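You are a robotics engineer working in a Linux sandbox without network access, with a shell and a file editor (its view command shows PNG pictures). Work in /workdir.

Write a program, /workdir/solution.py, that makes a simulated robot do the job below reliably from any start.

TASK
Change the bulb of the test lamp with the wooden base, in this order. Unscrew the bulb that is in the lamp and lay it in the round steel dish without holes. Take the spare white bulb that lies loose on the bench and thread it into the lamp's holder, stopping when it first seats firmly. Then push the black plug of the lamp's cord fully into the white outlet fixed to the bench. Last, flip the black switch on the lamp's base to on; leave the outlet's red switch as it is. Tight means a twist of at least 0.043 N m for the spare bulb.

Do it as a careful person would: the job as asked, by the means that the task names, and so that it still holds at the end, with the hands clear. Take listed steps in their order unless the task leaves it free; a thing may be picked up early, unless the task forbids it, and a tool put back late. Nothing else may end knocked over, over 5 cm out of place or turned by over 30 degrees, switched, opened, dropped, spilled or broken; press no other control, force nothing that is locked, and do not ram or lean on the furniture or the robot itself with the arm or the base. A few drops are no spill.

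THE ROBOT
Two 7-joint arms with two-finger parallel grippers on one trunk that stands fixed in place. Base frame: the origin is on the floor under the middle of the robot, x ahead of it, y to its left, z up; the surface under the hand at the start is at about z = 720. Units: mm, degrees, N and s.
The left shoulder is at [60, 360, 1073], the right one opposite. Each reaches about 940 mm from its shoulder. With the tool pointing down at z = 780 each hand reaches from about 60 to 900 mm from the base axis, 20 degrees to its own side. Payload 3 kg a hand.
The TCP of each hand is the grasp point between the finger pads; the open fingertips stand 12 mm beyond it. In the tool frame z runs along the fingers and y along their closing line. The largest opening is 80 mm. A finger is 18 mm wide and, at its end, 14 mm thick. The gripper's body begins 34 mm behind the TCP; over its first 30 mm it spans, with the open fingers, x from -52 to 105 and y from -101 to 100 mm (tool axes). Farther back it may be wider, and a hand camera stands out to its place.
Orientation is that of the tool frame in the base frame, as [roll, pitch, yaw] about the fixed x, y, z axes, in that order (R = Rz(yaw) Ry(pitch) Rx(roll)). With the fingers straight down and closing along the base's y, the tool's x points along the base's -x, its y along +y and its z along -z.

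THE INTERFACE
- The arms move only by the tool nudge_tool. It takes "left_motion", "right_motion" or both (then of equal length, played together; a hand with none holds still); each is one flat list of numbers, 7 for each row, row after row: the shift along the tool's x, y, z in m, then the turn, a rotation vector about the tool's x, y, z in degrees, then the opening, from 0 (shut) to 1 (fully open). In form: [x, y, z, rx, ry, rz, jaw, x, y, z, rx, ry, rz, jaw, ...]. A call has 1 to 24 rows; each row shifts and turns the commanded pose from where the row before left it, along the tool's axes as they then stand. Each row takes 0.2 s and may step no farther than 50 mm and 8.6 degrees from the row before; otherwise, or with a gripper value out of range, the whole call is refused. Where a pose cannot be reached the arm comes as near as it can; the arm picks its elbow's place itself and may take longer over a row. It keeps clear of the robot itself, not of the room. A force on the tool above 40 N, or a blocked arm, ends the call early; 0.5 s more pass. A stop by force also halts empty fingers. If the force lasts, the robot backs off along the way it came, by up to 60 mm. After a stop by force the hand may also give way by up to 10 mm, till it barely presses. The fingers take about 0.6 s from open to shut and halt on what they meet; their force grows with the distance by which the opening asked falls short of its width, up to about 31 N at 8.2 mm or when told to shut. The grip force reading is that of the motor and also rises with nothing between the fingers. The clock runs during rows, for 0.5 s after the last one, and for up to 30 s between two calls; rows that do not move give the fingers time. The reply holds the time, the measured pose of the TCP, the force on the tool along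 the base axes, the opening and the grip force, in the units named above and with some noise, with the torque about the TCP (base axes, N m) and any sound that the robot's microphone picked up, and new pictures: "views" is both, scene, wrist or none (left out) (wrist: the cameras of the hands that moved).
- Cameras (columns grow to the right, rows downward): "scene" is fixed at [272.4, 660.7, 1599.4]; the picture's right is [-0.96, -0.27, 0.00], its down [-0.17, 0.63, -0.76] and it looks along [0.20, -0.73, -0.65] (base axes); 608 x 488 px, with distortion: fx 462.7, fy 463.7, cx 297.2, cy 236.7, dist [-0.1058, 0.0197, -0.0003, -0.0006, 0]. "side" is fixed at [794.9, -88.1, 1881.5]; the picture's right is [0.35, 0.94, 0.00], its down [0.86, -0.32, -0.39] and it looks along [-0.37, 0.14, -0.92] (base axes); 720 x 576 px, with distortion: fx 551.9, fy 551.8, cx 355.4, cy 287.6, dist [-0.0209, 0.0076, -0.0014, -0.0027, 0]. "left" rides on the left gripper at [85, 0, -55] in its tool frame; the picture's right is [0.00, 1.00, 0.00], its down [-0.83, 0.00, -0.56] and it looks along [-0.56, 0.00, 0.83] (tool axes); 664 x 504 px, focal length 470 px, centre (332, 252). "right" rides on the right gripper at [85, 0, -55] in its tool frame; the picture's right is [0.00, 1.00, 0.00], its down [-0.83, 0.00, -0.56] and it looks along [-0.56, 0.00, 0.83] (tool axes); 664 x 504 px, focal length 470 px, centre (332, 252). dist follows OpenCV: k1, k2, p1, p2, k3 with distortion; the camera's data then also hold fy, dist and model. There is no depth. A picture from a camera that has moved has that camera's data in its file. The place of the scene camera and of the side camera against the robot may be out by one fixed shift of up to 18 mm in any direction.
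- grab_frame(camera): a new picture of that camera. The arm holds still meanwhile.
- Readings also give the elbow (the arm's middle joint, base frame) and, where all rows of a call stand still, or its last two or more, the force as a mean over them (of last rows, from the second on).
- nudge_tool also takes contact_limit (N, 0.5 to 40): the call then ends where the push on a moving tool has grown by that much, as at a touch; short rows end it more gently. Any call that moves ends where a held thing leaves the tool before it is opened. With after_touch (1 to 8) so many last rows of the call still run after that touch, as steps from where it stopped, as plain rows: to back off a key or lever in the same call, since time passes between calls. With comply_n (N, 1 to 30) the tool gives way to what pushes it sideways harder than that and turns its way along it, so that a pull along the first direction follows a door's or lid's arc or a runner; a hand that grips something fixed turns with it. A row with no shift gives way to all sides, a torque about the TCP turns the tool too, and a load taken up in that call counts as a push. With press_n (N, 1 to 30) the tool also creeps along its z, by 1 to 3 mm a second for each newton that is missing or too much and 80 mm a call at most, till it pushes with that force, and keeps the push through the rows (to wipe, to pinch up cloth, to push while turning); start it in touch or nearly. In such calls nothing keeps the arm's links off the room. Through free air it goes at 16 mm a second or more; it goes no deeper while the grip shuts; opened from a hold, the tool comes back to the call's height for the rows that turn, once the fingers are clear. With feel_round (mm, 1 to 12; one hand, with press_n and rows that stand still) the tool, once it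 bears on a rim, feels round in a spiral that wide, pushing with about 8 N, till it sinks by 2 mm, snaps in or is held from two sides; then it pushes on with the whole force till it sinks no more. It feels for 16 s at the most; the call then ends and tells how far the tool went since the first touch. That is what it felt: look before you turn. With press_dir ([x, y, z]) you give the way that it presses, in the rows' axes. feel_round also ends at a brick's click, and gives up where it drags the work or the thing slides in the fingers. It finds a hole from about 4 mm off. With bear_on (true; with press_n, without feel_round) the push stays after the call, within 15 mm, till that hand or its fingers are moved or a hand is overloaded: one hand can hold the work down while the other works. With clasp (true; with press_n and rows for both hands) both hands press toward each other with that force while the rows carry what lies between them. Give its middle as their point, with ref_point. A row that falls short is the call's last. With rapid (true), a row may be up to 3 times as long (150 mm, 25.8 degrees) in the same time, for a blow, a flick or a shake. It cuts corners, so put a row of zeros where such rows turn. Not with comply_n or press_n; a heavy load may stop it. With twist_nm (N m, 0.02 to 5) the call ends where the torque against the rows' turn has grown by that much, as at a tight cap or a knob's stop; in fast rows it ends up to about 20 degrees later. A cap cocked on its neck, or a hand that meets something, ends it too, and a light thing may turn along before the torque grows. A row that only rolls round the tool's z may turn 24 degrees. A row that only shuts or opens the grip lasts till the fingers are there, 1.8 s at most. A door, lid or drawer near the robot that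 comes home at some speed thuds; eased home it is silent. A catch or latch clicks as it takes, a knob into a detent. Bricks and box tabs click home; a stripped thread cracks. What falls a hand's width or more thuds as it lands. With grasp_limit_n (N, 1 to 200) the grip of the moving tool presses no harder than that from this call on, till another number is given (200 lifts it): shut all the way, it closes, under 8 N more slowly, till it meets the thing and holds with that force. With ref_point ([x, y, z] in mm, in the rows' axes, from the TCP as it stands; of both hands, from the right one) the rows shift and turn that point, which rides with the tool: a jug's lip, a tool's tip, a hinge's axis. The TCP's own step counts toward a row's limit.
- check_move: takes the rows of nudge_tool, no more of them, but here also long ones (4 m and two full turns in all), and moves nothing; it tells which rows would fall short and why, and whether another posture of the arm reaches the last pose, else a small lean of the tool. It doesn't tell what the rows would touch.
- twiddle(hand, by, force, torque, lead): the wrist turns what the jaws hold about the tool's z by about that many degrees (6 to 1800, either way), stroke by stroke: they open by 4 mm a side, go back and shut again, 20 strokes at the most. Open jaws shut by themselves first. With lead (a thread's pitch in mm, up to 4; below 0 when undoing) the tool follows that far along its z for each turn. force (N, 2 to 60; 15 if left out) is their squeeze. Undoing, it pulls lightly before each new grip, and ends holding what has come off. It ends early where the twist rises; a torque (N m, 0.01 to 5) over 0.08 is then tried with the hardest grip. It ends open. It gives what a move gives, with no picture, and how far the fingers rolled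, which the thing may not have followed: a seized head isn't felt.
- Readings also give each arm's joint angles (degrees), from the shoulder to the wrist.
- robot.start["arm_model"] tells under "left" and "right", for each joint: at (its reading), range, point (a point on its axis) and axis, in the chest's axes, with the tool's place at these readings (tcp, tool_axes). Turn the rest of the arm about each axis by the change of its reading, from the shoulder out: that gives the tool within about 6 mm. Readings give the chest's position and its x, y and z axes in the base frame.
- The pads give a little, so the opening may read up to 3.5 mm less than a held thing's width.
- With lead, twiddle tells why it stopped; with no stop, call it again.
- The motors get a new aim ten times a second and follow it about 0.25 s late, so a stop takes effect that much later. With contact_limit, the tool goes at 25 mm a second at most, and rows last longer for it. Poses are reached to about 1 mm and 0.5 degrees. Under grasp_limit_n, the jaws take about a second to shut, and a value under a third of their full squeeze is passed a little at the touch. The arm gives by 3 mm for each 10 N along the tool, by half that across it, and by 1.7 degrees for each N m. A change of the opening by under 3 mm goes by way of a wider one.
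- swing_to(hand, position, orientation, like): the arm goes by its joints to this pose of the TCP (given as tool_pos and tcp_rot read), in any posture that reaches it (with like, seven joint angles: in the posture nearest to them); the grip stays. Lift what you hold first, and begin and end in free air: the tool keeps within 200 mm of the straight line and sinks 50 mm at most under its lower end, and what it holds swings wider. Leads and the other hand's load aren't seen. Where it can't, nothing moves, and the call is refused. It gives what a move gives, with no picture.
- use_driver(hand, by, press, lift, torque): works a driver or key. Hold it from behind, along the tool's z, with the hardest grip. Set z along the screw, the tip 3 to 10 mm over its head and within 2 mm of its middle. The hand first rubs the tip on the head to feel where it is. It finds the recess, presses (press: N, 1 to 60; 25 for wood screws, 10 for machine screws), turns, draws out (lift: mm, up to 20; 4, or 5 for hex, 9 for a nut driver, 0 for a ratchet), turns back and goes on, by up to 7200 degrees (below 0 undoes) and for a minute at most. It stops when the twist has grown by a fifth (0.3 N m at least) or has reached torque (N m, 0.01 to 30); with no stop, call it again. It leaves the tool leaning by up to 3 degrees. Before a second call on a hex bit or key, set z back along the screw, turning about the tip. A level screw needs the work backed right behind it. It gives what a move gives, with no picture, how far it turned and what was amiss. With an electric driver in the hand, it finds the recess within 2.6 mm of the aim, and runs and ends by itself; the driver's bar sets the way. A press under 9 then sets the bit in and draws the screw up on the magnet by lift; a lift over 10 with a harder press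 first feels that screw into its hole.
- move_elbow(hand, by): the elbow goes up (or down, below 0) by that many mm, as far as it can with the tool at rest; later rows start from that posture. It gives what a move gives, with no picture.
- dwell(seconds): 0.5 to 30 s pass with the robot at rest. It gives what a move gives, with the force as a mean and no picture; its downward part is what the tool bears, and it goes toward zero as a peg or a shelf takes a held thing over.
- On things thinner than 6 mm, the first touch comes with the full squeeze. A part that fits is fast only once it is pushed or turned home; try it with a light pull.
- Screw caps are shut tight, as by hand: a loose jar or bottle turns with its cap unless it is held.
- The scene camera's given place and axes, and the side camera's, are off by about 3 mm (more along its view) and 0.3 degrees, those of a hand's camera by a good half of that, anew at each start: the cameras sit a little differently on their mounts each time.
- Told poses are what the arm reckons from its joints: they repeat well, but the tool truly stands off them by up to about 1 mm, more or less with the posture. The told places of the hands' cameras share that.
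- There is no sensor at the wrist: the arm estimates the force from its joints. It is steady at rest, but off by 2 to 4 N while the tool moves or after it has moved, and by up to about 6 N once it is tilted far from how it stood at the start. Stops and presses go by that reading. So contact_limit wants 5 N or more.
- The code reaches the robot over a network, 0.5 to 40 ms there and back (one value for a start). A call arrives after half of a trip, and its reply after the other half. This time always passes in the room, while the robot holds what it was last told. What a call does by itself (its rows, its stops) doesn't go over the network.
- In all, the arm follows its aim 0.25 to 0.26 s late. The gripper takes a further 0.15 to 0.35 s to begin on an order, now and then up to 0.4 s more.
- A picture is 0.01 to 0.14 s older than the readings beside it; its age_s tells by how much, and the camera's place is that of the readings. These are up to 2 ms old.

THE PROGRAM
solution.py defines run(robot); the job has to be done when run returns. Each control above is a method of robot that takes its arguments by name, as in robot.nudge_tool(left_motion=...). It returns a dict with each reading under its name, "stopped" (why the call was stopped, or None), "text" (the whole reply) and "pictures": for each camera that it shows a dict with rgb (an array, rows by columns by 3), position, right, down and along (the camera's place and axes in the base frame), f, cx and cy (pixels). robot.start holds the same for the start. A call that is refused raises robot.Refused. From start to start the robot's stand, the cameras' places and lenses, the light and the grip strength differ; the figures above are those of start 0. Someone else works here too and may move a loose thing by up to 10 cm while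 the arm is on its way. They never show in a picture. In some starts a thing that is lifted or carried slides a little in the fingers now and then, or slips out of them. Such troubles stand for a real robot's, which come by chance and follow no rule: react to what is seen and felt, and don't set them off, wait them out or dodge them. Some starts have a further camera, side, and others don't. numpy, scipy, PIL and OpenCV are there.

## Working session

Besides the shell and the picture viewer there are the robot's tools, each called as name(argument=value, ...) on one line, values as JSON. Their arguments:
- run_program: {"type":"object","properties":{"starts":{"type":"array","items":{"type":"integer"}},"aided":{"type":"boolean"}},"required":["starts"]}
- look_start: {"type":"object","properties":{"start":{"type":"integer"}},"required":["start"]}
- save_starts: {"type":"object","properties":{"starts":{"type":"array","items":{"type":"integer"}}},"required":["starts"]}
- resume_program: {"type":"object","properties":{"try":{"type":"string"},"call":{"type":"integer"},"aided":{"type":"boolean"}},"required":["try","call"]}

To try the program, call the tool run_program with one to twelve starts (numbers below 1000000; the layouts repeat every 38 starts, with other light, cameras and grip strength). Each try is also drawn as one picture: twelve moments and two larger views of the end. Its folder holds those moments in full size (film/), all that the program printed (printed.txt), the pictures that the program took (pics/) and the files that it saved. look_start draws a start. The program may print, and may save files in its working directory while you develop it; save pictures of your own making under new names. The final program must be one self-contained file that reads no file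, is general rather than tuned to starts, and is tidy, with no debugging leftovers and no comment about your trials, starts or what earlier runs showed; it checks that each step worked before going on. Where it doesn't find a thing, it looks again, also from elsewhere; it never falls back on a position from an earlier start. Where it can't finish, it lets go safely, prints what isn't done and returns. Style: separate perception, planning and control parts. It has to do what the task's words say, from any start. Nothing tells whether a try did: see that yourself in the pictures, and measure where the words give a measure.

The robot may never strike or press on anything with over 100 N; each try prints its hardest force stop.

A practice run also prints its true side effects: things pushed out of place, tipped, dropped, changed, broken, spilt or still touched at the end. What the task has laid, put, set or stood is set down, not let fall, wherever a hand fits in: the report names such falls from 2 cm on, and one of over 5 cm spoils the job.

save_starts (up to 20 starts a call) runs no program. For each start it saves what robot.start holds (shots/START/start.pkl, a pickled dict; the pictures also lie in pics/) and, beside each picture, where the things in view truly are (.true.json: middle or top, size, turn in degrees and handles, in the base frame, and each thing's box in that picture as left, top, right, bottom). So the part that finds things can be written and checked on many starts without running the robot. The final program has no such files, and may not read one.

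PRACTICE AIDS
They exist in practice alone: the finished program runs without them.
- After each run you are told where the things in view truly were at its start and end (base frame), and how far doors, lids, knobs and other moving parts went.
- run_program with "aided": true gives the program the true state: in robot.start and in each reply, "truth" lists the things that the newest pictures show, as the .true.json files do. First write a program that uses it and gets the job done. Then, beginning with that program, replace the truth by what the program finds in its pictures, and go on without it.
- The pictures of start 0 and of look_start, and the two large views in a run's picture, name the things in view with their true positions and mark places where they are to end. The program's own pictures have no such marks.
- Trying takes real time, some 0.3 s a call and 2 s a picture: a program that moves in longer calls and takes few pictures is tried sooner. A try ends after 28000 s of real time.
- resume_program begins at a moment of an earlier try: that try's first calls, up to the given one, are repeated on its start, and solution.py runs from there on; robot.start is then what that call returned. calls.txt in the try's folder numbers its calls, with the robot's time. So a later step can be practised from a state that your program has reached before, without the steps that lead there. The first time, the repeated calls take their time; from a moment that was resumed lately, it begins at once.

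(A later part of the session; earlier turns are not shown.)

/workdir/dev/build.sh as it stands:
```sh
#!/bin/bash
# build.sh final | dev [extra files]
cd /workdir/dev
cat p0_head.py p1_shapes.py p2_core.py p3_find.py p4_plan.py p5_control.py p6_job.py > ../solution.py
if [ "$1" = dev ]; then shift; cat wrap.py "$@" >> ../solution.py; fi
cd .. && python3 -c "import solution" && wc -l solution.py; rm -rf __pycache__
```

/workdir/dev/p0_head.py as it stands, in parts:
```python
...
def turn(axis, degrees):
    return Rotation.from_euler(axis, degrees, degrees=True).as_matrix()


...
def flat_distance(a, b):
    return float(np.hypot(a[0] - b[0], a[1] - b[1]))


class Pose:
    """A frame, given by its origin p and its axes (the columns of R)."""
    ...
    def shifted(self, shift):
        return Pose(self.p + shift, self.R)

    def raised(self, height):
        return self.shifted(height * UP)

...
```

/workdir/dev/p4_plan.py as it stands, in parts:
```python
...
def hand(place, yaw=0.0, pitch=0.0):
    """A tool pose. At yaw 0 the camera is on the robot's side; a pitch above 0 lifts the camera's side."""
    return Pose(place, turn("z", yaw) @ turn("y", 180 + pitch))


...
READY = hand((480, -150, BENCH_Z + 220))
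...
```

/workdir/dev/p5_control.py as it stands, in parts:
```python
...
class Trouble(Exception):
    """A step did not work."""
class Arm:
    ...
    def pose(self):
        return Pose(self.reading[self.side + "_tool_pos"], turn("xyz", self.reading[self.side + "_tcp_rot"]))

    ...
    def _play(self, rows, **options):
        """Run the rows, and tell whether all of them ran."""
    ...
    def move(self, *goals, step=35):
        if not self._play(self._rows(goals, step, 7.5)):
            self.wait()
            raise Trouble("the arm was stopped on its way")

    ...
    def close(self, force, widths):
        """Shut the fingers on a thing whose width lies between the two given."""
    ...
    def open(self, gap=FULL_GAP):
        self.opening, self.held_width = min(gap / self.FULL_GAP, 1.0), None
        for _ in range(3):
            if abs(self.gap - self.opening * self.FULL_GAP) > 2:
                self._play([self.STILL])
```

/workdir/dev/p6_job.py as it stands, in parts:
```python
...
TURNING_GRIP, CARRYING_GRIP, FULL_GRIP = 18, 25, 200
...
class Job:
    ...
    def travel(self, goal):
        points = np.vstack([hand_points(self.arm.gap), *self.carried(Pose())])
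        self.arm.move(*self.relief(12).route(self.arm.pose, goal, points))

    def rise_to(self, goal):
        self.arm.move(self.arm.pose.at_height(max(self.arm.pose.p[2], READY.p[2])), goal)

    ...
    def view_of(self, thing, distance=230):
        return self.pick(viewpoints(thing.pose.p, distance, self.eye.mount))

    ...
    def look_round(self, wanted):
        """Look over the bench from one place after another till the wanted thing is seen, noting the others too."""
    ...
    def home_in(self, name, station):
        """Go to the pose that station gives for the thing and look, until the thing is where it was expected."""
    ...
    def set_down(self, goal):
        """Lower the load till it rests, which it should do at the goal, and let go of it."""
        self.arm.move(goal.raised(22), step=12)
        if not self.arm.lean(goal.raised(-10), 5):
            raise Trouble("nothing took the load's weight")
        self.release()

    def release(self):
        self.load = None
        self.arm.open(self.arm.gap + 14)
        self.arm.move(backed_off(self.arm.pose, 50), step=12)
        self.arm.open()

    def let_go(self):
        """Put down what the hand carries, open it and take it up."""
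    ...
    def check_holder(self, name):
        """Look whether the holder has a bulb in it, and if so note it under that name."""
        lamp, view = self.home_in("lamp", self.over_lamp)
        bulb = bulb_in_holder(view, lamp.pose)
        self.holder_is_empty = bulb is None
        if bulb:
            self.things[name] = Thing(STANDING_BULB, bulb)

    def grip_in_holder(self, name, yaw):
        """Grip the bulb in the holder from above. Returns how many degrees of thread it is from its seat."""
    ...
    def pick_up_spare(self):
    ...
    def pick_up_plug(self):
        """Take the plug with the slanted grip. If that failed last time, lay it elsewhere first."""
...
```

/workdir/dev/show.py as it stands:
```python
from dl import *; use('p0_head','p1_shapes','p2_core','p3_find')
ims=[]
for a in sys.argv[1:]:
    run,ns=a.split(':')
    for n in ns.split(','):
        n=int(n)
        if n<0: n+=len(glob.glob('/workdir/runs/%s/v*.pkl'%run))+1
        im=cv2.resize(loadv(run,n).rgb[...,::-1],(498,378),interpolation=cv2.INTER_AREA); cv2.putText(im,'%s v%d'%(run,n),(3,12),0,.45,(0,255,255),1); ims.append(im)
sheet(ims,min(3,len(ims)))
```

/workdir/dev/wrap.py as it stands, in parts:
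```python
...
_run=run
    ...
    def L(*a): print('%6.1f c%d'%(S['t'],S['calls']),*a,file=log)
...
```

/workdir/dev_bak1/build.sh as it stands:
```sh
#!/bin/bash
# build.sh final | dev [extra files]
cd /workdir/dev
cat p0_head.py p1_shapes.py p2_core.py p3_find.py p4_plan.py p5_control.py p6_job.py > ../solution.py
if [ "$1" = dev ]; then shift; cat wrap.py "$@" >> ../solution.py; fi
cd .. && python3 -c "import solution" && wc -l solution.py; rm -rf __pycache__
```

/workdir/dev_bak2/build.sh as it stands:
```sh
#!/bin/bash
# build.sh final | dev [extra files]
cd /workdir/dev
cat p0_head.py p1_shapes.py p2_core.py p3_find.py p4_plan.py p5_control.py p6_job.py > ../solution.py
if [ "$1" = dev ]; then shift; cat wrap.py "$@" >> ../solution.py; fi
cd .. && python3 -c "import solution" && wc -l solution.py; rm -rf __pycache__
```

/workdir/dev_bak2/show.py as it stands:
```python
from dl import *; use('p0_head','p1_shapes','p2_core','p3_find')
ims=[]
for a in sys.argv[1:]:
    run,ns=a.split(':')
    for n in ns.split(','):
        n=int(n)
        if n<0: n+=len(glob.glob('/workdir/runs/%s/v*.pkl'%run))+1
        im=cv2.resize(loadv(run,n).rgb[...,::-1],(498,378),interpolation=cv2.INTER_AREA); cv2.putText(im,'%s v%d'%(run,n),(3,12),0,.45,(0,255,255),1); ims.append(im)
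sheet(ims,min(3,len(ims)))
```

View /workdir/runs/020_start105/film.png

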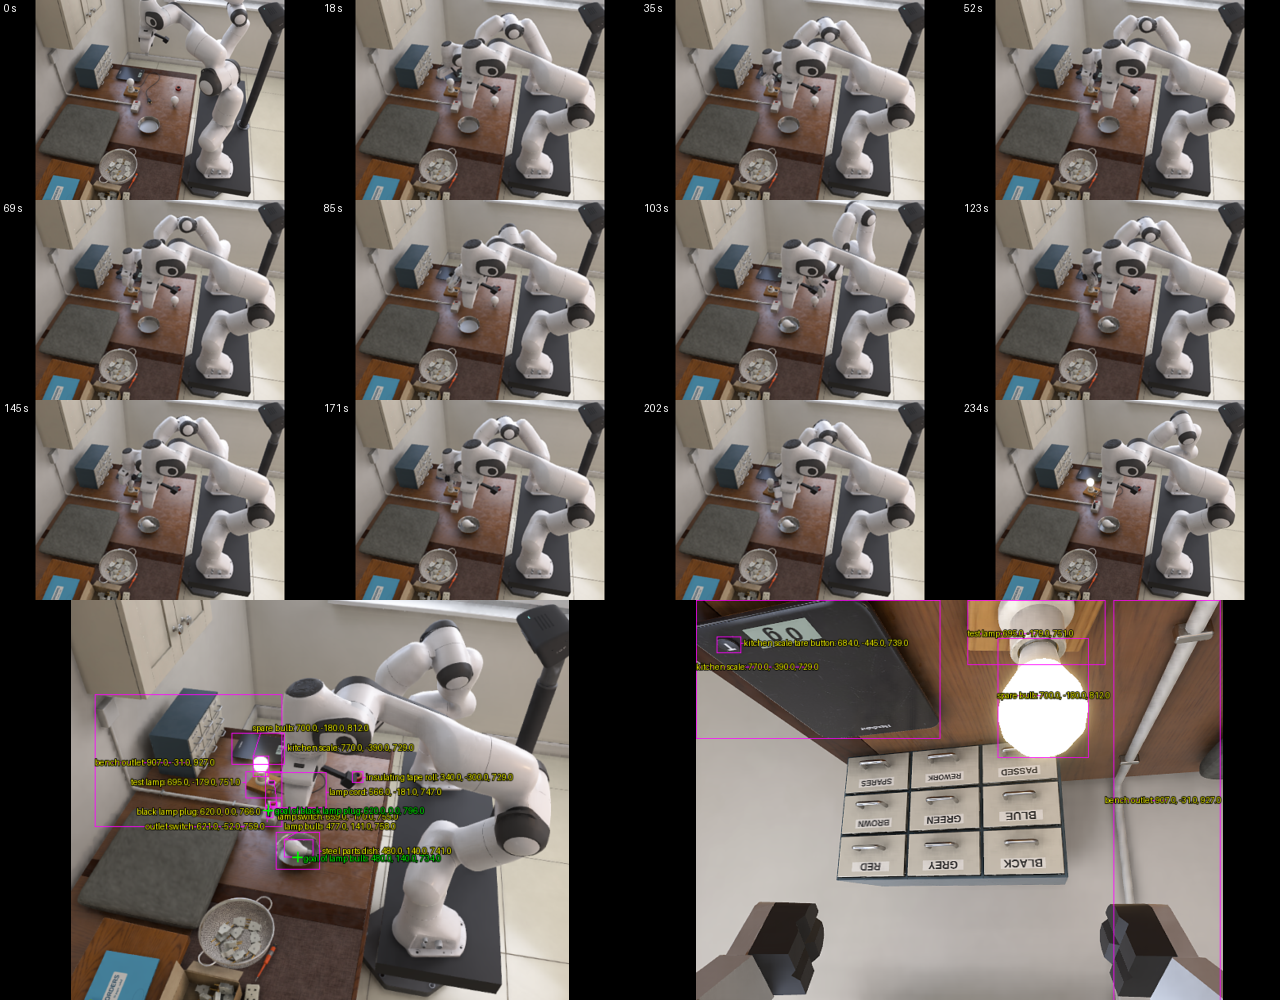

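```bash
cd /workdir/dev; cat > x_move.py <<'EOF'
import random, copy
def displace(job,name):
    arm=job.arm; T=job.things; me=T[name].pose.p
    rad=dict([('spare bulb',35),('lamp',75),('dish',78),('plug',35),('outlet',60)])
    oy=T['outlet'].pose.p[1]
    others=[(t.pose.p+((0,-22,0) if k=='outlet' else (0,0,0)),rad[k]) for k,t in T.items() if k!=name and k in rad]+[((340,oy-300),35),((770,oy-390),120)]+[((x,oy-30),12) for x in range(650,900,20)]
    for _ in range(300):
        a=random.uniform(0,6.283); d=random.uniform(55,100)*np.array([np.cos(a),np.sin(a),0])
        if all(flat_distance(me+d,p)>r+rad[name]+8 for p,r in others): break
    else: return
    tw=random.uniform(-25,25)
    print('INJECT move',name,d,'turn %.0f'%tw)
    def moved(g,c): return Pose(c+d,turn('z',tw))@Pose(-c)@g
    if name=='spare bulb':
        job.pick_up_spare(); g=arm.pose.raised(-15).shifted(d); arm.move(g.raised(22)); job.set_down(g)
    elif name=='plug':
        job.pick_up_plug(); g=moved(arm.pose.raised(-50),me); job.travel(g.raised(50)); job.set_down(g)
    elif name=='lamp':
        job.check_holder('old bulb'); job.grip_in_holder('old bulb',45); arm.close(FULL_GRIP,(50,65)); g=moved(arm.pose,me)
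        arm.move(arm.pose.raised(22),step=4); arm.move(g.raised(22),step=8); job.set_down(g)
    elif name=='dish':
        job.home_in('dish',lambda t: job.view_of(t,280)); me=T['dish'].pose.p
        g=hand(me+(0,-72,44)); job.travel(g.raised(60)); arm.open(30); arm.move(g,step=8); arm.opening=0; arm._play([arm.STILL],grasp_limit_n=8)
        arm.move(g.shifted(d),step=4); arm.open(30); arm.move(arm.pose.raised(60)); arm.open()
    job.rise_to(READY)
def MAIN(robot):
    sv=Job.survey
    def survey(job):
        sv(job); keep=dict(job.things)
        for name in random.sample(['spare bulb','plug','lamp','dish'],2):
            try: displace(job,name)
            except Trouble as t: print('PRE failed',t); job.let_go()
            job.things.pop('old bulb',None); job.things.pop(name,None); job.look_round(name)
        job.things=keep; job.plug_lies_badly=False; L('PRE DONE')
    Job.survey=survey
    _run(robot)
EOF
./build.sh dev x_move.py
```

```text
1430 solution.py
```

run_program(starts=[0,1,2,3,4,5,6,7], aided=true)

```text
start 0: the program ran to its end; ended at 304 s after 296 calls; force stops 0; side effects: none; picture: runs/021_start0/film.png
truly, at the start (base frame, mm): test lamp middle [695.0, -130.0, 751.0], turned -90.0 degrees; lamp bulb middle [700.0, -130.0, 812.0], turned -90.0 degrees; parts dish top [480.0, 190.0, 734.0], turned -90.0 degrees; black lamp plug middle [535.0, -59.0, 727.0], turned -150.0 degrees; bench outlet middle [907.0, 19.0, 927.0], turned -90.0 degrees; lamp switch middle [656.0, -130.0, 755.0], turned to -12.0 degrees (shut -12.0, open 12.0)
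truly, at the end (base frame, mm): test lamp middle [750.0, -103.0, 751.0], turned -103.0 degrees; lamp bulb middle [477.0, 197.0, 758.0], turned -98.0 degrees; parts dish top [480.0, 190.0, 734.0], turned -90.0 degrees; black lamp plug middle [620.0, 50.0, 766.0], turned -90.0 degrees; bench outlet middle [907.0, 19.0, 927.0], turned -90.0 degrees; lamp switch middle [714.0, -94.0, 755.0], turned to 12.0 degrees (shut -12.0, open 12.0); spare bulb middle [755.0, -104.0, 812.0], turned 80.0 degrees; lamp cord middle [602.0, -135.0, 746.0]; outlet switch middle [621.0, -2.0, 759.0], turned to 12.0 degrees (shut -12.0, open 12.0); kitchen scale middle [770.0, -340.0, 729.0], turned -90.0 degrees; kitchen scale tare button middle [684.0, -395.0, 739.0], slid to -0.0 (shut 0.0, open 2.0); insulating tape roll middle [340.0, -250.0, 729.0], turned -90.0 degrees; steel parts dish middle [480.0, 190.0, 741.0], turned -90.0 degrees; black-plug drawer middle [1042.0, -168.0, 879.0], slid to 0.0 (shut 0.0, open 117.0)
truly, parts that move: lamp switch turns from -12 (shut) to 12 (open) degrees: -12 at the start, -12 to 12 on the way, 12 at the end; outlet switch turns from -12 (shut) to 12 (open) degrees: 12 at the start, 12 to 12 on the way, 12 at the end; kitchen scale tare button slides from 0 (shut) to 2 (open) mm: -0 at the start, -0 to -0 on the way, -0 at the end; black-plug drawer slides from 0 (shut) to 117 (open) mm: 0 at the start, 0 to 0 on the way, 0 at the end; blue-plug drawer slides from 0 (shut) to 117 (open) mm: 0 at the start, 0 to 0 on the way, 0 at the end; grey-plug drawer slides from 0 (shut) to 117 (open) mm: 0 at the start, 0 to 0 on the way, 0 at the end; passed-goods drawer slides from 0 (shut) to 117 (open) mm: 0 at the start, 0 to 0 on the way, 0 at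 the end; green-plug drawer slides from 0 (shut) to 117 (open) mm: 0 at the start, 0 to 0 on the way, 0 at the end
INJECT move lamp [54.8 24.2  0. ] turn -4
INJECT move spare bulb [14.1 76.9  0. ] turn -11
Done: the old bulb lies in the dish, and the lamp is lit.
t=304 pics=101 calls=296 mount [ 86.1  -0.2 -55.5]

start 1: the program ran to its end; ended at 213 s after 119 calls; force stops 0; side effects: none; picture: runs/021_start1/film.png
truly, at the start (base frame, mm): test lamp middle [695.0, -230.0, 751.0], turned -90.0 degrees; lamp bulb middle [700.0, -230.0, 812.0], turned -90.0 degrees; parts dish top [480.0, 90.0, 734.0], turned -90.0 degrees; black lamp plug middle [535.0, -159.0, 727.0], turned -150.0 degrees; bench outlet middle [907.0, -81.0, 927.0], turned -90.0 degrees; lamp switch middle [656.0, -230.0, 755.0], turned to -12.0 degrees (shut -12.0, open 12.0)
truly, at the end (base frame, mm): test lamp middle [606.0, -262.0, 754.0], turned -79.0 degrees; lamp bulb middle [615.0, -260.0, 815.0], turned -79.0 degrees; parts dish top [480.0, 90.0, 734.0], turned -90.0 degrees; black lamp plug middle [535.0, -159.0, 727.0], turned -150.0 degrees; bench outlet middle [907.0, -81.0, 927.0], turned -90.0 degrees; lamp switch middle [569.0, -269.0, 760.0], turned to -12.0 degrees (shut -12.0, open 12.0); spare bulb middle [400.0, -107.0, 769.0], turned -90.0 degrees; outlet switch middle [621.0, -102.0, 759.0], turned to 12.0 degrees (shut -12.0, open 12.0); steel parts dish middle [480.0, 90.0, 741.0], turned -90.0 degrees; insulating tape roll middle [340.0, -350.0, 729.0], turned -90.0 degrees; lamp cord middle [567.0, -392.0, 723.0]; kitchen scale tare button middle [684.0, -495.0, 739.0], slid to -0.0 (shut 0.0, open 2.0)
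truly, parts that move: lamp switch turns from -12 (shut) to 12 (open) degrees: -12 at the start, -12 to -12 on the way, -12 at the end; outlet switch turns from -12 (shut) to 12 (open) degrees: 12 at the start, 12 to 12 on the way, 12 at the end; kitchen scale tare button slides from 0 (shut) to 2 (open) mm: -0 at the start, -0 to -0 on the way, -0 at the end; black-plug drawer slides from 0 (shut) to 117 (open) mm: 0 at the start, 0 to 0 on the way, 0 at the end; blue-plug drawer slides from 0 (shut) to 117 (open) mm: 0 at the start, 0 to 0 on the way, 0 at the end; grey-plug drawer slides from 0 (shut) to 117 (open) mm: 0 at the start, 0 to 0 on the way, 0 at the end; passed-goods drawer slides from 0 (shut) to 117 (open) mm: 0 at the start, 0 to 0 on the way, 0 at the end; green-plug drawer slides from 0 (shut) to 117 (open) mm: 0 at the start, 0 to 0 on the way, 0 at the end
INJECT move spare bulb [61.3 44.3  0. ] turn -9
INJECT move lamp [-90.5 -30.9   0. ] turn 12
Setback: the lamp is not where it was.
Setback: the lamp is not where it was.
Setback: the lamp is not where it was.
Setback: the lamp is not where it was.
Setback: the lamp is not where it was.
Setback: the lamp is not where it was.
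Setback: the lamp is not where it was.
Setback: the lamp is not where it was.
Stopped, as the lamp is not where it was. Not done: laying the old bulb in the dish, threading the spare bulb in, plugging the lamp in, switching the lamp on.
t=212 pics=30 calls=119 mount [ 85.3   0.7 -53.6]

start 2: the program ran to its end; ended at 190 s after 107 calls; force stops 0; side effects: none; picture: runs/021_start2/film.png
truly, at the start (base frame, mm): test lamp middle [695.0, -180.0, 751.0], turned -90.0 degrees; lamp bulb middle [700.0, -180.0, 812.0], turned -90.0 degrees; parts dish top [480.0, 140.0, 734.0], turned -90.0 degrees; black lamp plug middle [535.0, -109.0, 727.0], turned -150.0 degrees; bench outlet middle [907.0, -31.0, 927.0], turned -90.0 degrees; lamp switch middle [656.0, -180.0, 755.0], turned to -12.0 degrees (shut -12.0, open 12.0)
truly, at the end (base frame, mm): test lamp middle [613.0, -210.0, 754.0], turned -87.0 degrees; lamp bulb middle [621.0, -210.0, 815.0], turned -87.0 degrees; parts dish top [480.0, 140.0, 734.0], turned -90.0 degrees; black lamp plug middle [535.0, -109.0, 728.0], turned -150.0 degrees; bench outlet middle [907.0, -31.0, 927.0], turned -90.0 degrees; lamp switch middle [575.0, -212.0, 760.0], turned to -12.0 degrees (shut -12.0, open 12.0); spare bulb middle [340.0, -100.0, 769.0], turned -90.0 degrees; outlet switch middle [621.0, -52.0, 759.0], turned to 12.0 degrees (shut -12.0, open 12.0); insulating tape roll middle [340.0, -300.0, 729.0], turned -90.0 degrees; lamp cord middle [566.0, -340.0, 723.0]; steel parts dish middle [480.0, 140.0, 741.0], turned -90.0 degrees; kitchen scale tare button middle [684.0, -445.0, 739.0], slid to -0.0 (shut 0.0, open 2.0); kitchen scale middle [770.0, -390.0, 729.0],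 turned -90.0 degrees
truly, parts that move: lamp switch turns from -12 (shut) to 12 (open) degrees: -12 at the start, -12 to -12 on the way, -12 at the end; outlet switch turns from -12 (shut) to 12 (open) degrees: 12 at the start, 12 to 12 on the way, 12 at the end; kitchen scale tare button slides from 0 (shut) to 2 (open) mm: -0 at the start, -0 to -0 on the way, -0 at the end; black-plug drawer slides from 0 (shut) to 117 (open) mm: 0 at the start, 0 to 0 on the way, 0 at the end; blue-plug drawer slides from 0 (shut) to 117 (open) mm: 0 at the start, 0 to 0 on the way, 0 at the end; grey-plug drawer slides from 0 (shut) to 117 (open) mm: 0 at the start, 0 to 0 on the way, 0 at the end; passed-goods drawer slides from 0 (shut) to 117 (open) mm: 0 at the start, 0 to 0 on the way, 0 at the end; green-plug drawer slides from 0 (shut) to 117 (open) mm: 0 at the start, 0 to 0 on the way, 0 at the end
INJECT move lamp [-83.6 -29.9   0. ] turn 3
INJECT move plug [-45.5  72.4   0. ] turn -18
PRE failed the hand cannot get to where it is needed
Setback: the lamp is not where it was.
Setback: the lamp is not where it was.
Setback: the lamp is not where it was.
Setback: the lamp is not where it was.
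Setback: the lamp is not where it was.
Setback: the lamp is not where it was.
Setback: the lamp is not where it was.
Setback: the lamp is not where it was.
Stopped, as the lamp is not where it was. Not done: laying the old bulb in the dish, threading the spare bulb in, plugging the lamp in, switching the lamp on.
t=190 pics=29 calls=107 mount [ 86.2  -0.1 -55.1]

start 3: the program ran to its end; ended at 289 s after 282 calls; force stops 0; side effects: parts dish was pushed out of place; picture: runs/021_start3/film.png
truly, at the start (base frame, mm): test lamp middle [695.0, -130.0, 751.0], turned -90.0 degrees; lamp bulb middle [700.0, -130.0, 812.0], turned -90.0 degrees; parts dish top [480.0, 190.0, 734.0], turned -90.0 degrees; black lamp plug middle [535.0, -59.0, 727.0], turned -150.0 degrees; bench outlet middle [907.0, 19.0, 927.0], turned -90.0 degrees; lamp switch middle [656.0, -130.0, 755.0], turned to -12.0 degrees (shut -12.0, open 12.0)
truly, at the end (base frame, mm): test lamp middle [694.0, -130.0, 751.0], turned -99.0 degrees; lamp bulb middle [445.0, 260.0, 758.0], turned -121.0 degrees; parts dish top [448.0, 247.0, 734.0], turned -92.0 degrees; black lamp plug middle [620.0, 51.0, 766.0], turned -90.0 degrees; bench outlet middle [907.0, 19.0, 927.0], turned -90.0 degrees; lamp switch middle [657.0, -124.0, 755.0], turned to 12.0 degrees (shut -12.0, open 12.0); spare bulb middle [699.0, -131.0, 812.0], turned 81.0 degrees; lamp cord middle [571.0, -135.0, 747.0]; outlet switch middle [621.0, -2.0, 759.0], turned to 12.0 degrees (shut -12.0, open 12.0); insulating tape roll middle [340.0, -250.0, 729.0], turned -90.0 degrees; kitchen scale tare button middle [684.0, -395.0, 739.0], slid to -0.0 (shut 0.0, open 2.0); kitchen scale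 middle [770.0, -340.0, 729.0], turned -90.0 degrees
truly, parts that move: lamp switch turns from -12 (shut) to 12 (open) degrees: -12 at the start, -12 to 12 on the way, 12 at the end; outlet switch turns from -12 (shut) to 12 (open) degrees: 12 at the start, 12 to 12 on the way, 12 at the end; kitchen scale tare button slides from 0 (shut) to 2 (open) mm: -0 at the start, -0 to -0 on the way, -0 at the end; black-plug drawer slides from 0 (shut) to 117 (open) mm: 0 at the start, 0 to 0 on the way, 0 at the end; blue-plug drawer slides from 0 (shut) to 117 (open) mm: 0 at the start, 0 to 0 on the way, 0 at the end; grey-plug drawer slides from 0 (shut) to 117 (open) mm: 0 at the start, 0 to 0 on the way, 0 at the end; passed-goods drawer slides from 0 (shut) to 117 (open) mm: 0 at the start, 0 to 0 on the way, 0 at the end; green-plug drawer slides from 0 (shut) to 117 (open) mm: 0 at the start, 0 to 0 on the way, 0 at the end
INJECT move plug [-92.1 -38.4   0. ] turn 9
INJECT move dish [-33.7  59.1   0. ] turn -11
Done: the old bulb lies in the dish, and the lamp is lit.
t=289 pics=94 calls=282 mount [ 85.2   0.2 -54.2]

start 4: the program ran to its end; ended at 339 s after 322 calls; force stops 0; side effects: none; picture: runs/021_start4/film.png
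truly, at the start (base frame, mm): test lamp middle [695.0, -230.0, 751.0], turned -90.0 degrees; lamp bulb middle [700.0, -230.0, 812.0], turned -90.0 degrees; parts dish top [480.0, 90.0, 734.0], turned -90.0 degrees; black lamp plug middle [535.0, -159.0, 727.0], turned -150.0 degrees; bench outlet middle [907.0, -81.0, 927.0], turned -90.0 degrees; lamp switch middle [656.0, -230.0, 755.0], turned to -12.0 degrees (shut -12.0, open 12.0)
truly, at the end (base frame, mm): test lamp middle [759.0, -213.0, 751.0], turned -96.0 degrees; lamp bulb middle [477.0, 91.0, 758.0], turned -89.0 degrees; parts dish top [480.0, 90.0, 734.0], turned -90.0 degrees; black lamp plug middle [620.0, -50.0, 766.0], turned -90.0 degrees; bench outlet middle [907.0, -81.0, 927.0], turned -90.0 degrees; lamp switch middle [722.0, -209.0, 755.0], turned to 12.0 degrees (shut -12.0, open 12.0); spare bulb middle [764.0, -214.0, 812.0], turned 81.0 degrees; lamp cord middle [615.0, -244.0, 746.0]; outlet switch middle [621.0, -102.0, 759.0], turned to 12.0 degrees (shut -12.0, open 12.0); kitchen scale middle [770.0, -440.0, 729.0], turned -90.0 degrees; kitchen scale tare button middle [684.0, -495.0, 739.0], slid to -0.0 (shut 0.0, open 2.0); insulating tape roll middle [340.0, -350.0, 729.0], turned -90.0 degrees; black-plug drawer middle [1042.0, -268.0, 879.0], slid to 0.0 (shut 0.0, open 117.0); grey-plug drawer middle [1042.0, -380.0, 879.0], slid to 0.0 (shut 0.0, open 117.0); blue-plug drawer middle [1042.0, -268.0, 813.0], slid to 0.0 (shut 0.0, open 117.0); steel parts dish middle [480.0, 90.0, 741.0], turned -90.0 degrees
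truly, parts that move: lamp switch turns from -12 (shut) to 12 (open) degrees: -12 at the start, -12 to 12 on the way, 12 at the end; outlet switch turns from -12 (shut) to 12 (open) degrees: 12 at the start, 12 to 12 on the way, 12 at the end; kitchen scale tare button slides from 0 (shut) to 2 (open) mm: -0 at the start, -0 to -0 on the way, -0 at the end; black-plug drawer slides from 0 (shut) to 117 (open) mm: 0 at the start, 0 to 0 on the way, 0 at the end; blue-plug drawer slides from 0 (shut) to 117 (open) mm: 0 at the start, 0 to 0 on the way, 0 at the end; grey-plug drawer slides from 0 (shut) to 117 (open) mm: 0 at the start, 0 to 0 on the way, 0 at the end; passed-goods drawer slides from 0 (shut) to 117 (open) mm: 0 at the start, 0 to 0 on the way, 0 at the end; green-plug drawer slides from 0 (shut) to 117 (open) mm: 0 at the start, 0 to 0 on the way, 0 at the end
INJECT move plug [-49.7  44.7   0. ] turn -10
INJECT move lamp [60.4 17.   0. ] turn 2
Setback: the hand cannot get to where it is needed.
Done: the old bulb lies in the dish, and the lamp is lit.
t=339 pics=103 calls=322 mount [ 85.5   1.8 -54.3]

start 5: the program ran to its end; ended at 342 s after 315 calls; force stops 0; side effects: none; picture: runs/021_start5/film.png
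truly, at the start (base frame, mm): test lamp middle [695.0, -180.0, 751.0], turned -90.0 degrees; lamp bulb middle [700.0, -180.0, 812.0], turned -90.0 degrees; parts dish top [480.0, 140.0, 734.0], turned -90.0 degrees; black lamp plug middle [535.0, -109.0, 727.0], turned -150.0 degrees; bench outlet middle [907.0, -31.0, 927.0], turned -90.0 degrees; lamp switch middle [656.0, -180.0, 755.0], turned to -12.0 degrees (shut -12.0, open 12.0)
truly, at the end (base frame, mm): test lamp middle [705.0, -140.0, 751.0], turned -131.0 degrees; lamp bulb middle [478.0, 137.0, 758.0], turned -102.0 degrees; parts dish top [480.0, 140.0, 734.0], turned -90.0 degrees; black lamp plug middle [620.0, 1.0, 766.0], turned -90.0 degrees; bench outlet middle [907.0, -31.0, 927.0], turned -90.0 degrees; lamp switch middle [677.0, -116.0, 755.0], turned to 12.0 degrees (shut -12.0, open 12.0); spare bulb middle [709.0, -144.0, 812.0], turned 81.0 degrees; outlet switch middle [621.0, -52.0, 759.0], turned to 12.0 degrees (shut -12.0, open 12.0); lamp cord middle [573.0, -174.0, 746.0]; steel parts dish middle [480.0, 140.0, 741.0], turned -90.0 degrees; insulating tape roll middle [340.0, -300.0, 729.0], turned -90.0 degrees; kitchen scale middle [770.0, -390.0, 729.0], turned -90.0 degrees; kitchen scale tare button middle [684.0, -445.0, 739.0], slid to -0.0 (shut 0.0, open 2.0)
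truly, parts that move: lamp switch turns from -12 (shut) to 12 (open) degrees: -12 at the start, -12 to 12 on the way, 12 at the end; outlet switch turns from -12 (shut) to 12 (open) degrees: 12 at the start, 12 to 12 on the way, 12 at the end; kitchen scale tare button slides from 0 (shut) to 2 (open) mm: -0 at the start, -0 to -0 on the way, -0 at the end; black-plug drawer slides from 0 (shut) to 117 (open) mm: 0 at the start, 0 to 0 on the way, 0 at the end; blue-plug drawer slides from 0 (shut) to 117 (open) mm: 0 at the start, 0 to 0 on the way, 0 at the end; grey-plug drawer slides from 0 (shut) to 117 (open) mm: 0 at the start, 0 to 0 on the way, 0 at the end; passed-goods drawer slides from 0 (shut) to 117 (open) mm: 0 at the start, 0 to 0 on the way, 0 at the end; green-plug drawer slides from 0 (shut) to 117 (open) mm: 0 at the start, 0 to 0 on the way, 0 at the end
INJECT move plug [ 55.5 -43.    0. ] turn 8
INJECT move lamp [-41.2  79.5   0. ] turn -20
Setback: the hand cannot get to where it is needed.
Done: the old bulb lies in the dish, and the lamp is lit.
t=342 pics=100 calls=315 mount [ 85.6   1.6 -57.3]

start 6: the program ran to its end; ended at 301 s after 295 calls; force stops 0; side effects: parts dish was pushed out of place; picture: runs/021_start6/film.png
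truly, at the start (base frame, mm): test lamp middle [695.0, -130.0, 751.0], turned -90.0 degrees; lamp bulb middle [700.0, -130.0, 812.0], turned -90.0 degrees; parts dish top [480.0, 190.0, 734.0], turned -90.0 degrees; black lamp plug middle [535.0, -59.0, 727.0], turned -150.0 degrees; bench outlet middle [907.0, 19.0, 927.0], turned -90.0 degrees; lamp switch middle [656.0, -130.0, 755.0], turned to -12.0 degrees (shut -12.0, open 12.0)
truly, at the end (base frame, mm): test lamp middle [748.0, -95.0, 751.0], turned -113.0 degrees; lamp bulb middle [431.0, 227.0, 758.0], turned -91.0 degrees; parts dish top [433.0, 235.0, 734.0], turned -92.0 degrees; black lamp plug middle [620.0, 50.0, 766.0], turned -90.0 degrees; bench outlet middle [907.0, 19.0, 927.0], turned -90.0 degrees; lamp switch middle [713.0, -80.0, 755.0], turned to 12.0 degrees (shut -12.0, open 12.0); spare bulb middle [752.0, -97.0, 812.0], turned 73.0 degrees; lamp cord middle [593.0, -130.0, 744.0]; outlet switch middle [621.0, -2.0, 759.0], turned to 12.0 degrees (shut -12.0, open 12.0); kitchen scale middle [770.0, -340.0, 729.0], turned -90.0 degrees; kitchen scale tare button middle [684.0, -395.0, 739.0], slid to -0.0 (shut 0.0, open 2.0); insulating tape roll middle [340.0, -250.0, 729.0], turned -90.0 degrees; black-plug drawer middle [1042.0, -168.0, 879.0], slid to 0.0 (shut 0.0, open 117.0)
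truly, parts that move: lamp switch turns from -12 (shut) to 12 (open) degrees: -12 at the start, -12 to 12 on the way, 12 at the end; outlet switch turns from -12 (shut) to 12 (open) degrees: 12 at the start, 12 to 12 on the way, 12 at the end; kitchen scale tare button slides from 0 (shut) to 2 (open) mm: -0 at the start, -0 to -0 on the way, -0 at the end; black-plug drawer slides from 0 (shut) to 117 (open) mm: 0 at the start, 0 to 0 on the way, 0 at the end; blue-plug drawer slides from 0 (shut) to 117 (open) mm: 0 at the start, 0 to 0 on the way, 0 at the end; grey-plug drawer slides from 0 (shut) to 117 (open) mm: 0 at the start, 0 to 0 on the way, 0 at the end; passed-goods drawer slides from 0 (shut) to 117 (open) mm: 0 at the start, 0 to 0 on the way, 0 at the end; green-plug drawer slides from 0 (shut) to 117 (open) mm: 0 at the start, 0 to 0 on the way, 0 at the end
INJECT move dish [-50.1  46.7   0. ] turn -22
INJECT move lamp [52.5 33.6  0. ] turn -7
Done: the old bulb lies in the dish, and the lamp is lit.
t=301 pics=102 calls=295 mount [ 85.5   0.6 -58.7]

start 7: the program ran to its end; ended at 299 s after 291 calls; force stops 0; side effects: parts dish was pushed out of place; picture: runs/021_start7/film.png
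truly, at the start (base frame, mm): test lamp middle [695.0, -230.0, 751.0], turned -90.0 degrees; lamp bulb middle [700.0, -230.0, 812.0], turned -90.0 degrees; parts dish top [480.0, 90.0, 734.0], turned -90.0 degrees; black lamp plug middle [535.0, -159.0, 727.0], turned -150.0 degrees; bench outlet middle [907.0, -81.0, 927.0], turned -90.0 degrees; lamp switch middle [656.0, -230.0, 755.0], turned to -12.0 degrees (shut -12.0, open 12.0)
truly, at the end (base frame, mm): test lamp middle [695.0, -229.0, 751.0], turned -104.0 degrees; lamp bulb middle [454.0, 178.0, 758.0], turned -98.0 degrees; parts dish top [455.0, 175.0, 734.0], turned -92.0 degrees; black lamp plug middle [620.0, -51.0, 766.0], turned -90.0 degrees; bench outlet middle [907.0, -81.0, 927.0], turned -90.0 degrees; lamp switch middle [658.0, -220.0, 755.0], turned to 12.0 degrees (shut -12.0, open 12.0); spare bulb middle [700.0, -230.0, 812.0], turned 75.0 degrees; lamp cord middle [566.0, -232.0, 747.0]; outlet switch middle [620.0, -102.0, 759.0], turned to 12.0 degrees (shut -12.0, open 12.0); insulating tape roll middle [340.0, -350.0, 729.0], turned -90.0 degrees; kitchen scale tare button middle [684.0, -495.0, 739.0], slid to -0.0 (shut 0.0, open 2.0); kitchen scale middle [770.0, -440.0, 729.0], turned -90.0 degrees
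truly, parts that move: lamp switch turns from -12 (shut) to 12 (open) degrees: -12 at the start, -12 to 12 on the way, 12 at the end; outlet switch turns from -12 (shut) to 12 (open) degrees: 12 at the start, 12 to 12 on the way, 12 at the end; kitchen scale tare button slides from 0 (shut) to 2 (open) mm: -0 at the start, -0 to -0 on the way, -0 at the end; black-plug drawer slides from 0 (shut) to 117 (open) mm: 0 at the start, 0 to 0 on the way, 0 at the end; blue-plug drawer slides from 0 (shut) to 117 (open) mm: 0 at the start, 0 to 0 on the way, 0 at the end; passed-goods drawer slides from 0 (shut) to 117 (open) mm: 0 at the start, 0 to 0 on the way, 0 at the end; grey-plug drawer slides from 0 (shut) to 117 (open) mm: 0 at the start, 0 to 0 on the way, 0 at the end; green-plug drawer slides from 0 (shut) to 117 (open) mm: 0 at the start, 0 to 0 on the way, 0 at the end
INJECT move spare bulb [62.9 10.   0. ] turn -3
INJECT move dish [-26.6  85.    0. ] turn 7
Done: the old bulb lies in the dish, and the lamp is lit.
t=299 pics=100 calls=291 mount [ 84.3  -0.7 -52.3]
```

```bash
cd /workdir/dev; python3 show.py 021_start1:-1,-9 021_start2:-1; grep -n "cannot get" -B8 ../runs/021_start4/log.txt | cut -c1-220; grep -n "cannot get" -B6 ../runs/021_start5/log.txt | cut -c1-220
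```

```text
430- 259.8 c250     chk every row is in reach
431- 261.9 c251     mv move  [549.3, -157.1, 870.3] [179.9, -24.9, -179.7] F [-0.6, -0.6, -0.3] Tz 0.03 g 79.6  
432- 261.9 c252    follow v91 ()  -> None
433- 261.9 c252    recognise v91 plug ()  -> P[ 480.8 -106.5  728.4] h112.8 t0.0
434- 261.9 c253     chk every row is in reach
435- 263.5 c254     mv move  [498.8, -107.4, 869.9] [179.9, -25.1, 179.9] F [-0.2, -0.2, -0.1] Tz 0.02 g 79.6  
436- 263.5 c255    follow v92 ()  -> P[ 480.9 -106.7  727.9] h112.8 t0.0
437- 263.5 c255 >> home_in plug _
438:Setback: the hand cannot get to where it is needed.
421- 256.4 c241    follow v86 ()  -> None
422- 256.4 c241    recognise v86 plug ()  -> P[ 581.7 -136.2  727.4] h127.5 t0.0
423- 256.4 c242     chk every row is in reach
424- 258.0 c243     mv move  [598.4, -138.4, 866.3] [179.8, -24.8, -179.5] F [-1.6, -0.9, 1.8] Tz 0.02 g 79.8  
425- 258.0 c244    follow v87 ()  -> P[ 582.7 -136.5  727.1] h130.9 t0.0
426- 258.0 c244 >> home_in plug _
427:Setback: the hand cannot get to where it is needed.
```

View /tmp/m.png

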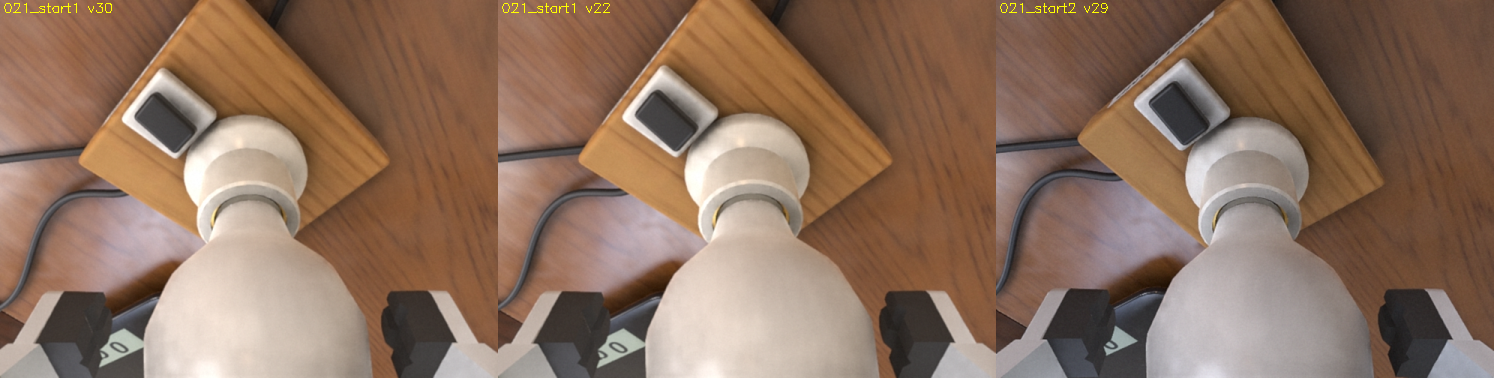

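```bash
cd /workdir/dev; cat > x_bulb.py <<'EOF'
import random
X=dict(arm=None,spare=random.choice(['topple','drop','drop','abort']),old=random.choice(['drop','drop','abort']),half=True)
def HOOK(name,args):
    job=args[0]
    if name=='home_in' and args[1]=='dish' and job.load and X['old']:
        m=X['old']; X['old']=None; print('INJECT old',m)
        if m=='drop': X['arm']=0
        else: raise Trouble('test')
    if name=='put_into_holder' and X['spare']:
        m=X['spare']; X['spare']=None; print('INJECT spare',m)
        if m=='drop': X['arm']=0
        elif m=='abort': raise Trouble('test')
        else:
            a=job.arm; p=a.pose.raised(-14); a.move(Pose(p.p,turn('z',random.uniform(-45,90))@p.R@turn('y',random.choice([-25,25])))); job.release(); raise Trouble('test')
def MOTION(k):
    if X['arm'] is not None:
        X['arm']=None
        m=np.array(k['right_motion']).reshape(-1,7); n=len(m); i=random.randrange(0,min(n*2//3+1,18))
        m=np.vstack([m,np.zeros((max(0,i+7-n),7))]); m[i:i+3,6]=0.9
        print('INJECT drop at row',i,'of',n); k=dict(k,right_motion=m.ravel().tolist())
    if X['half'] and k.get('contact_limit')==12:
        m=np.array(k['right_motion']).reshape(-1,7); m[:,:3]*=random.uniform(0,0.7); k=dict(k,right_motion=m.ravel().tolist())
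    if X['half'] and k.get('press_n')==28:
        X['half']=False; k=dict(right_motion=k['right_motion'][:7])
    return k
EOF
./build.sh dev x_bulb.py
```

```text
1419 solution.py
```

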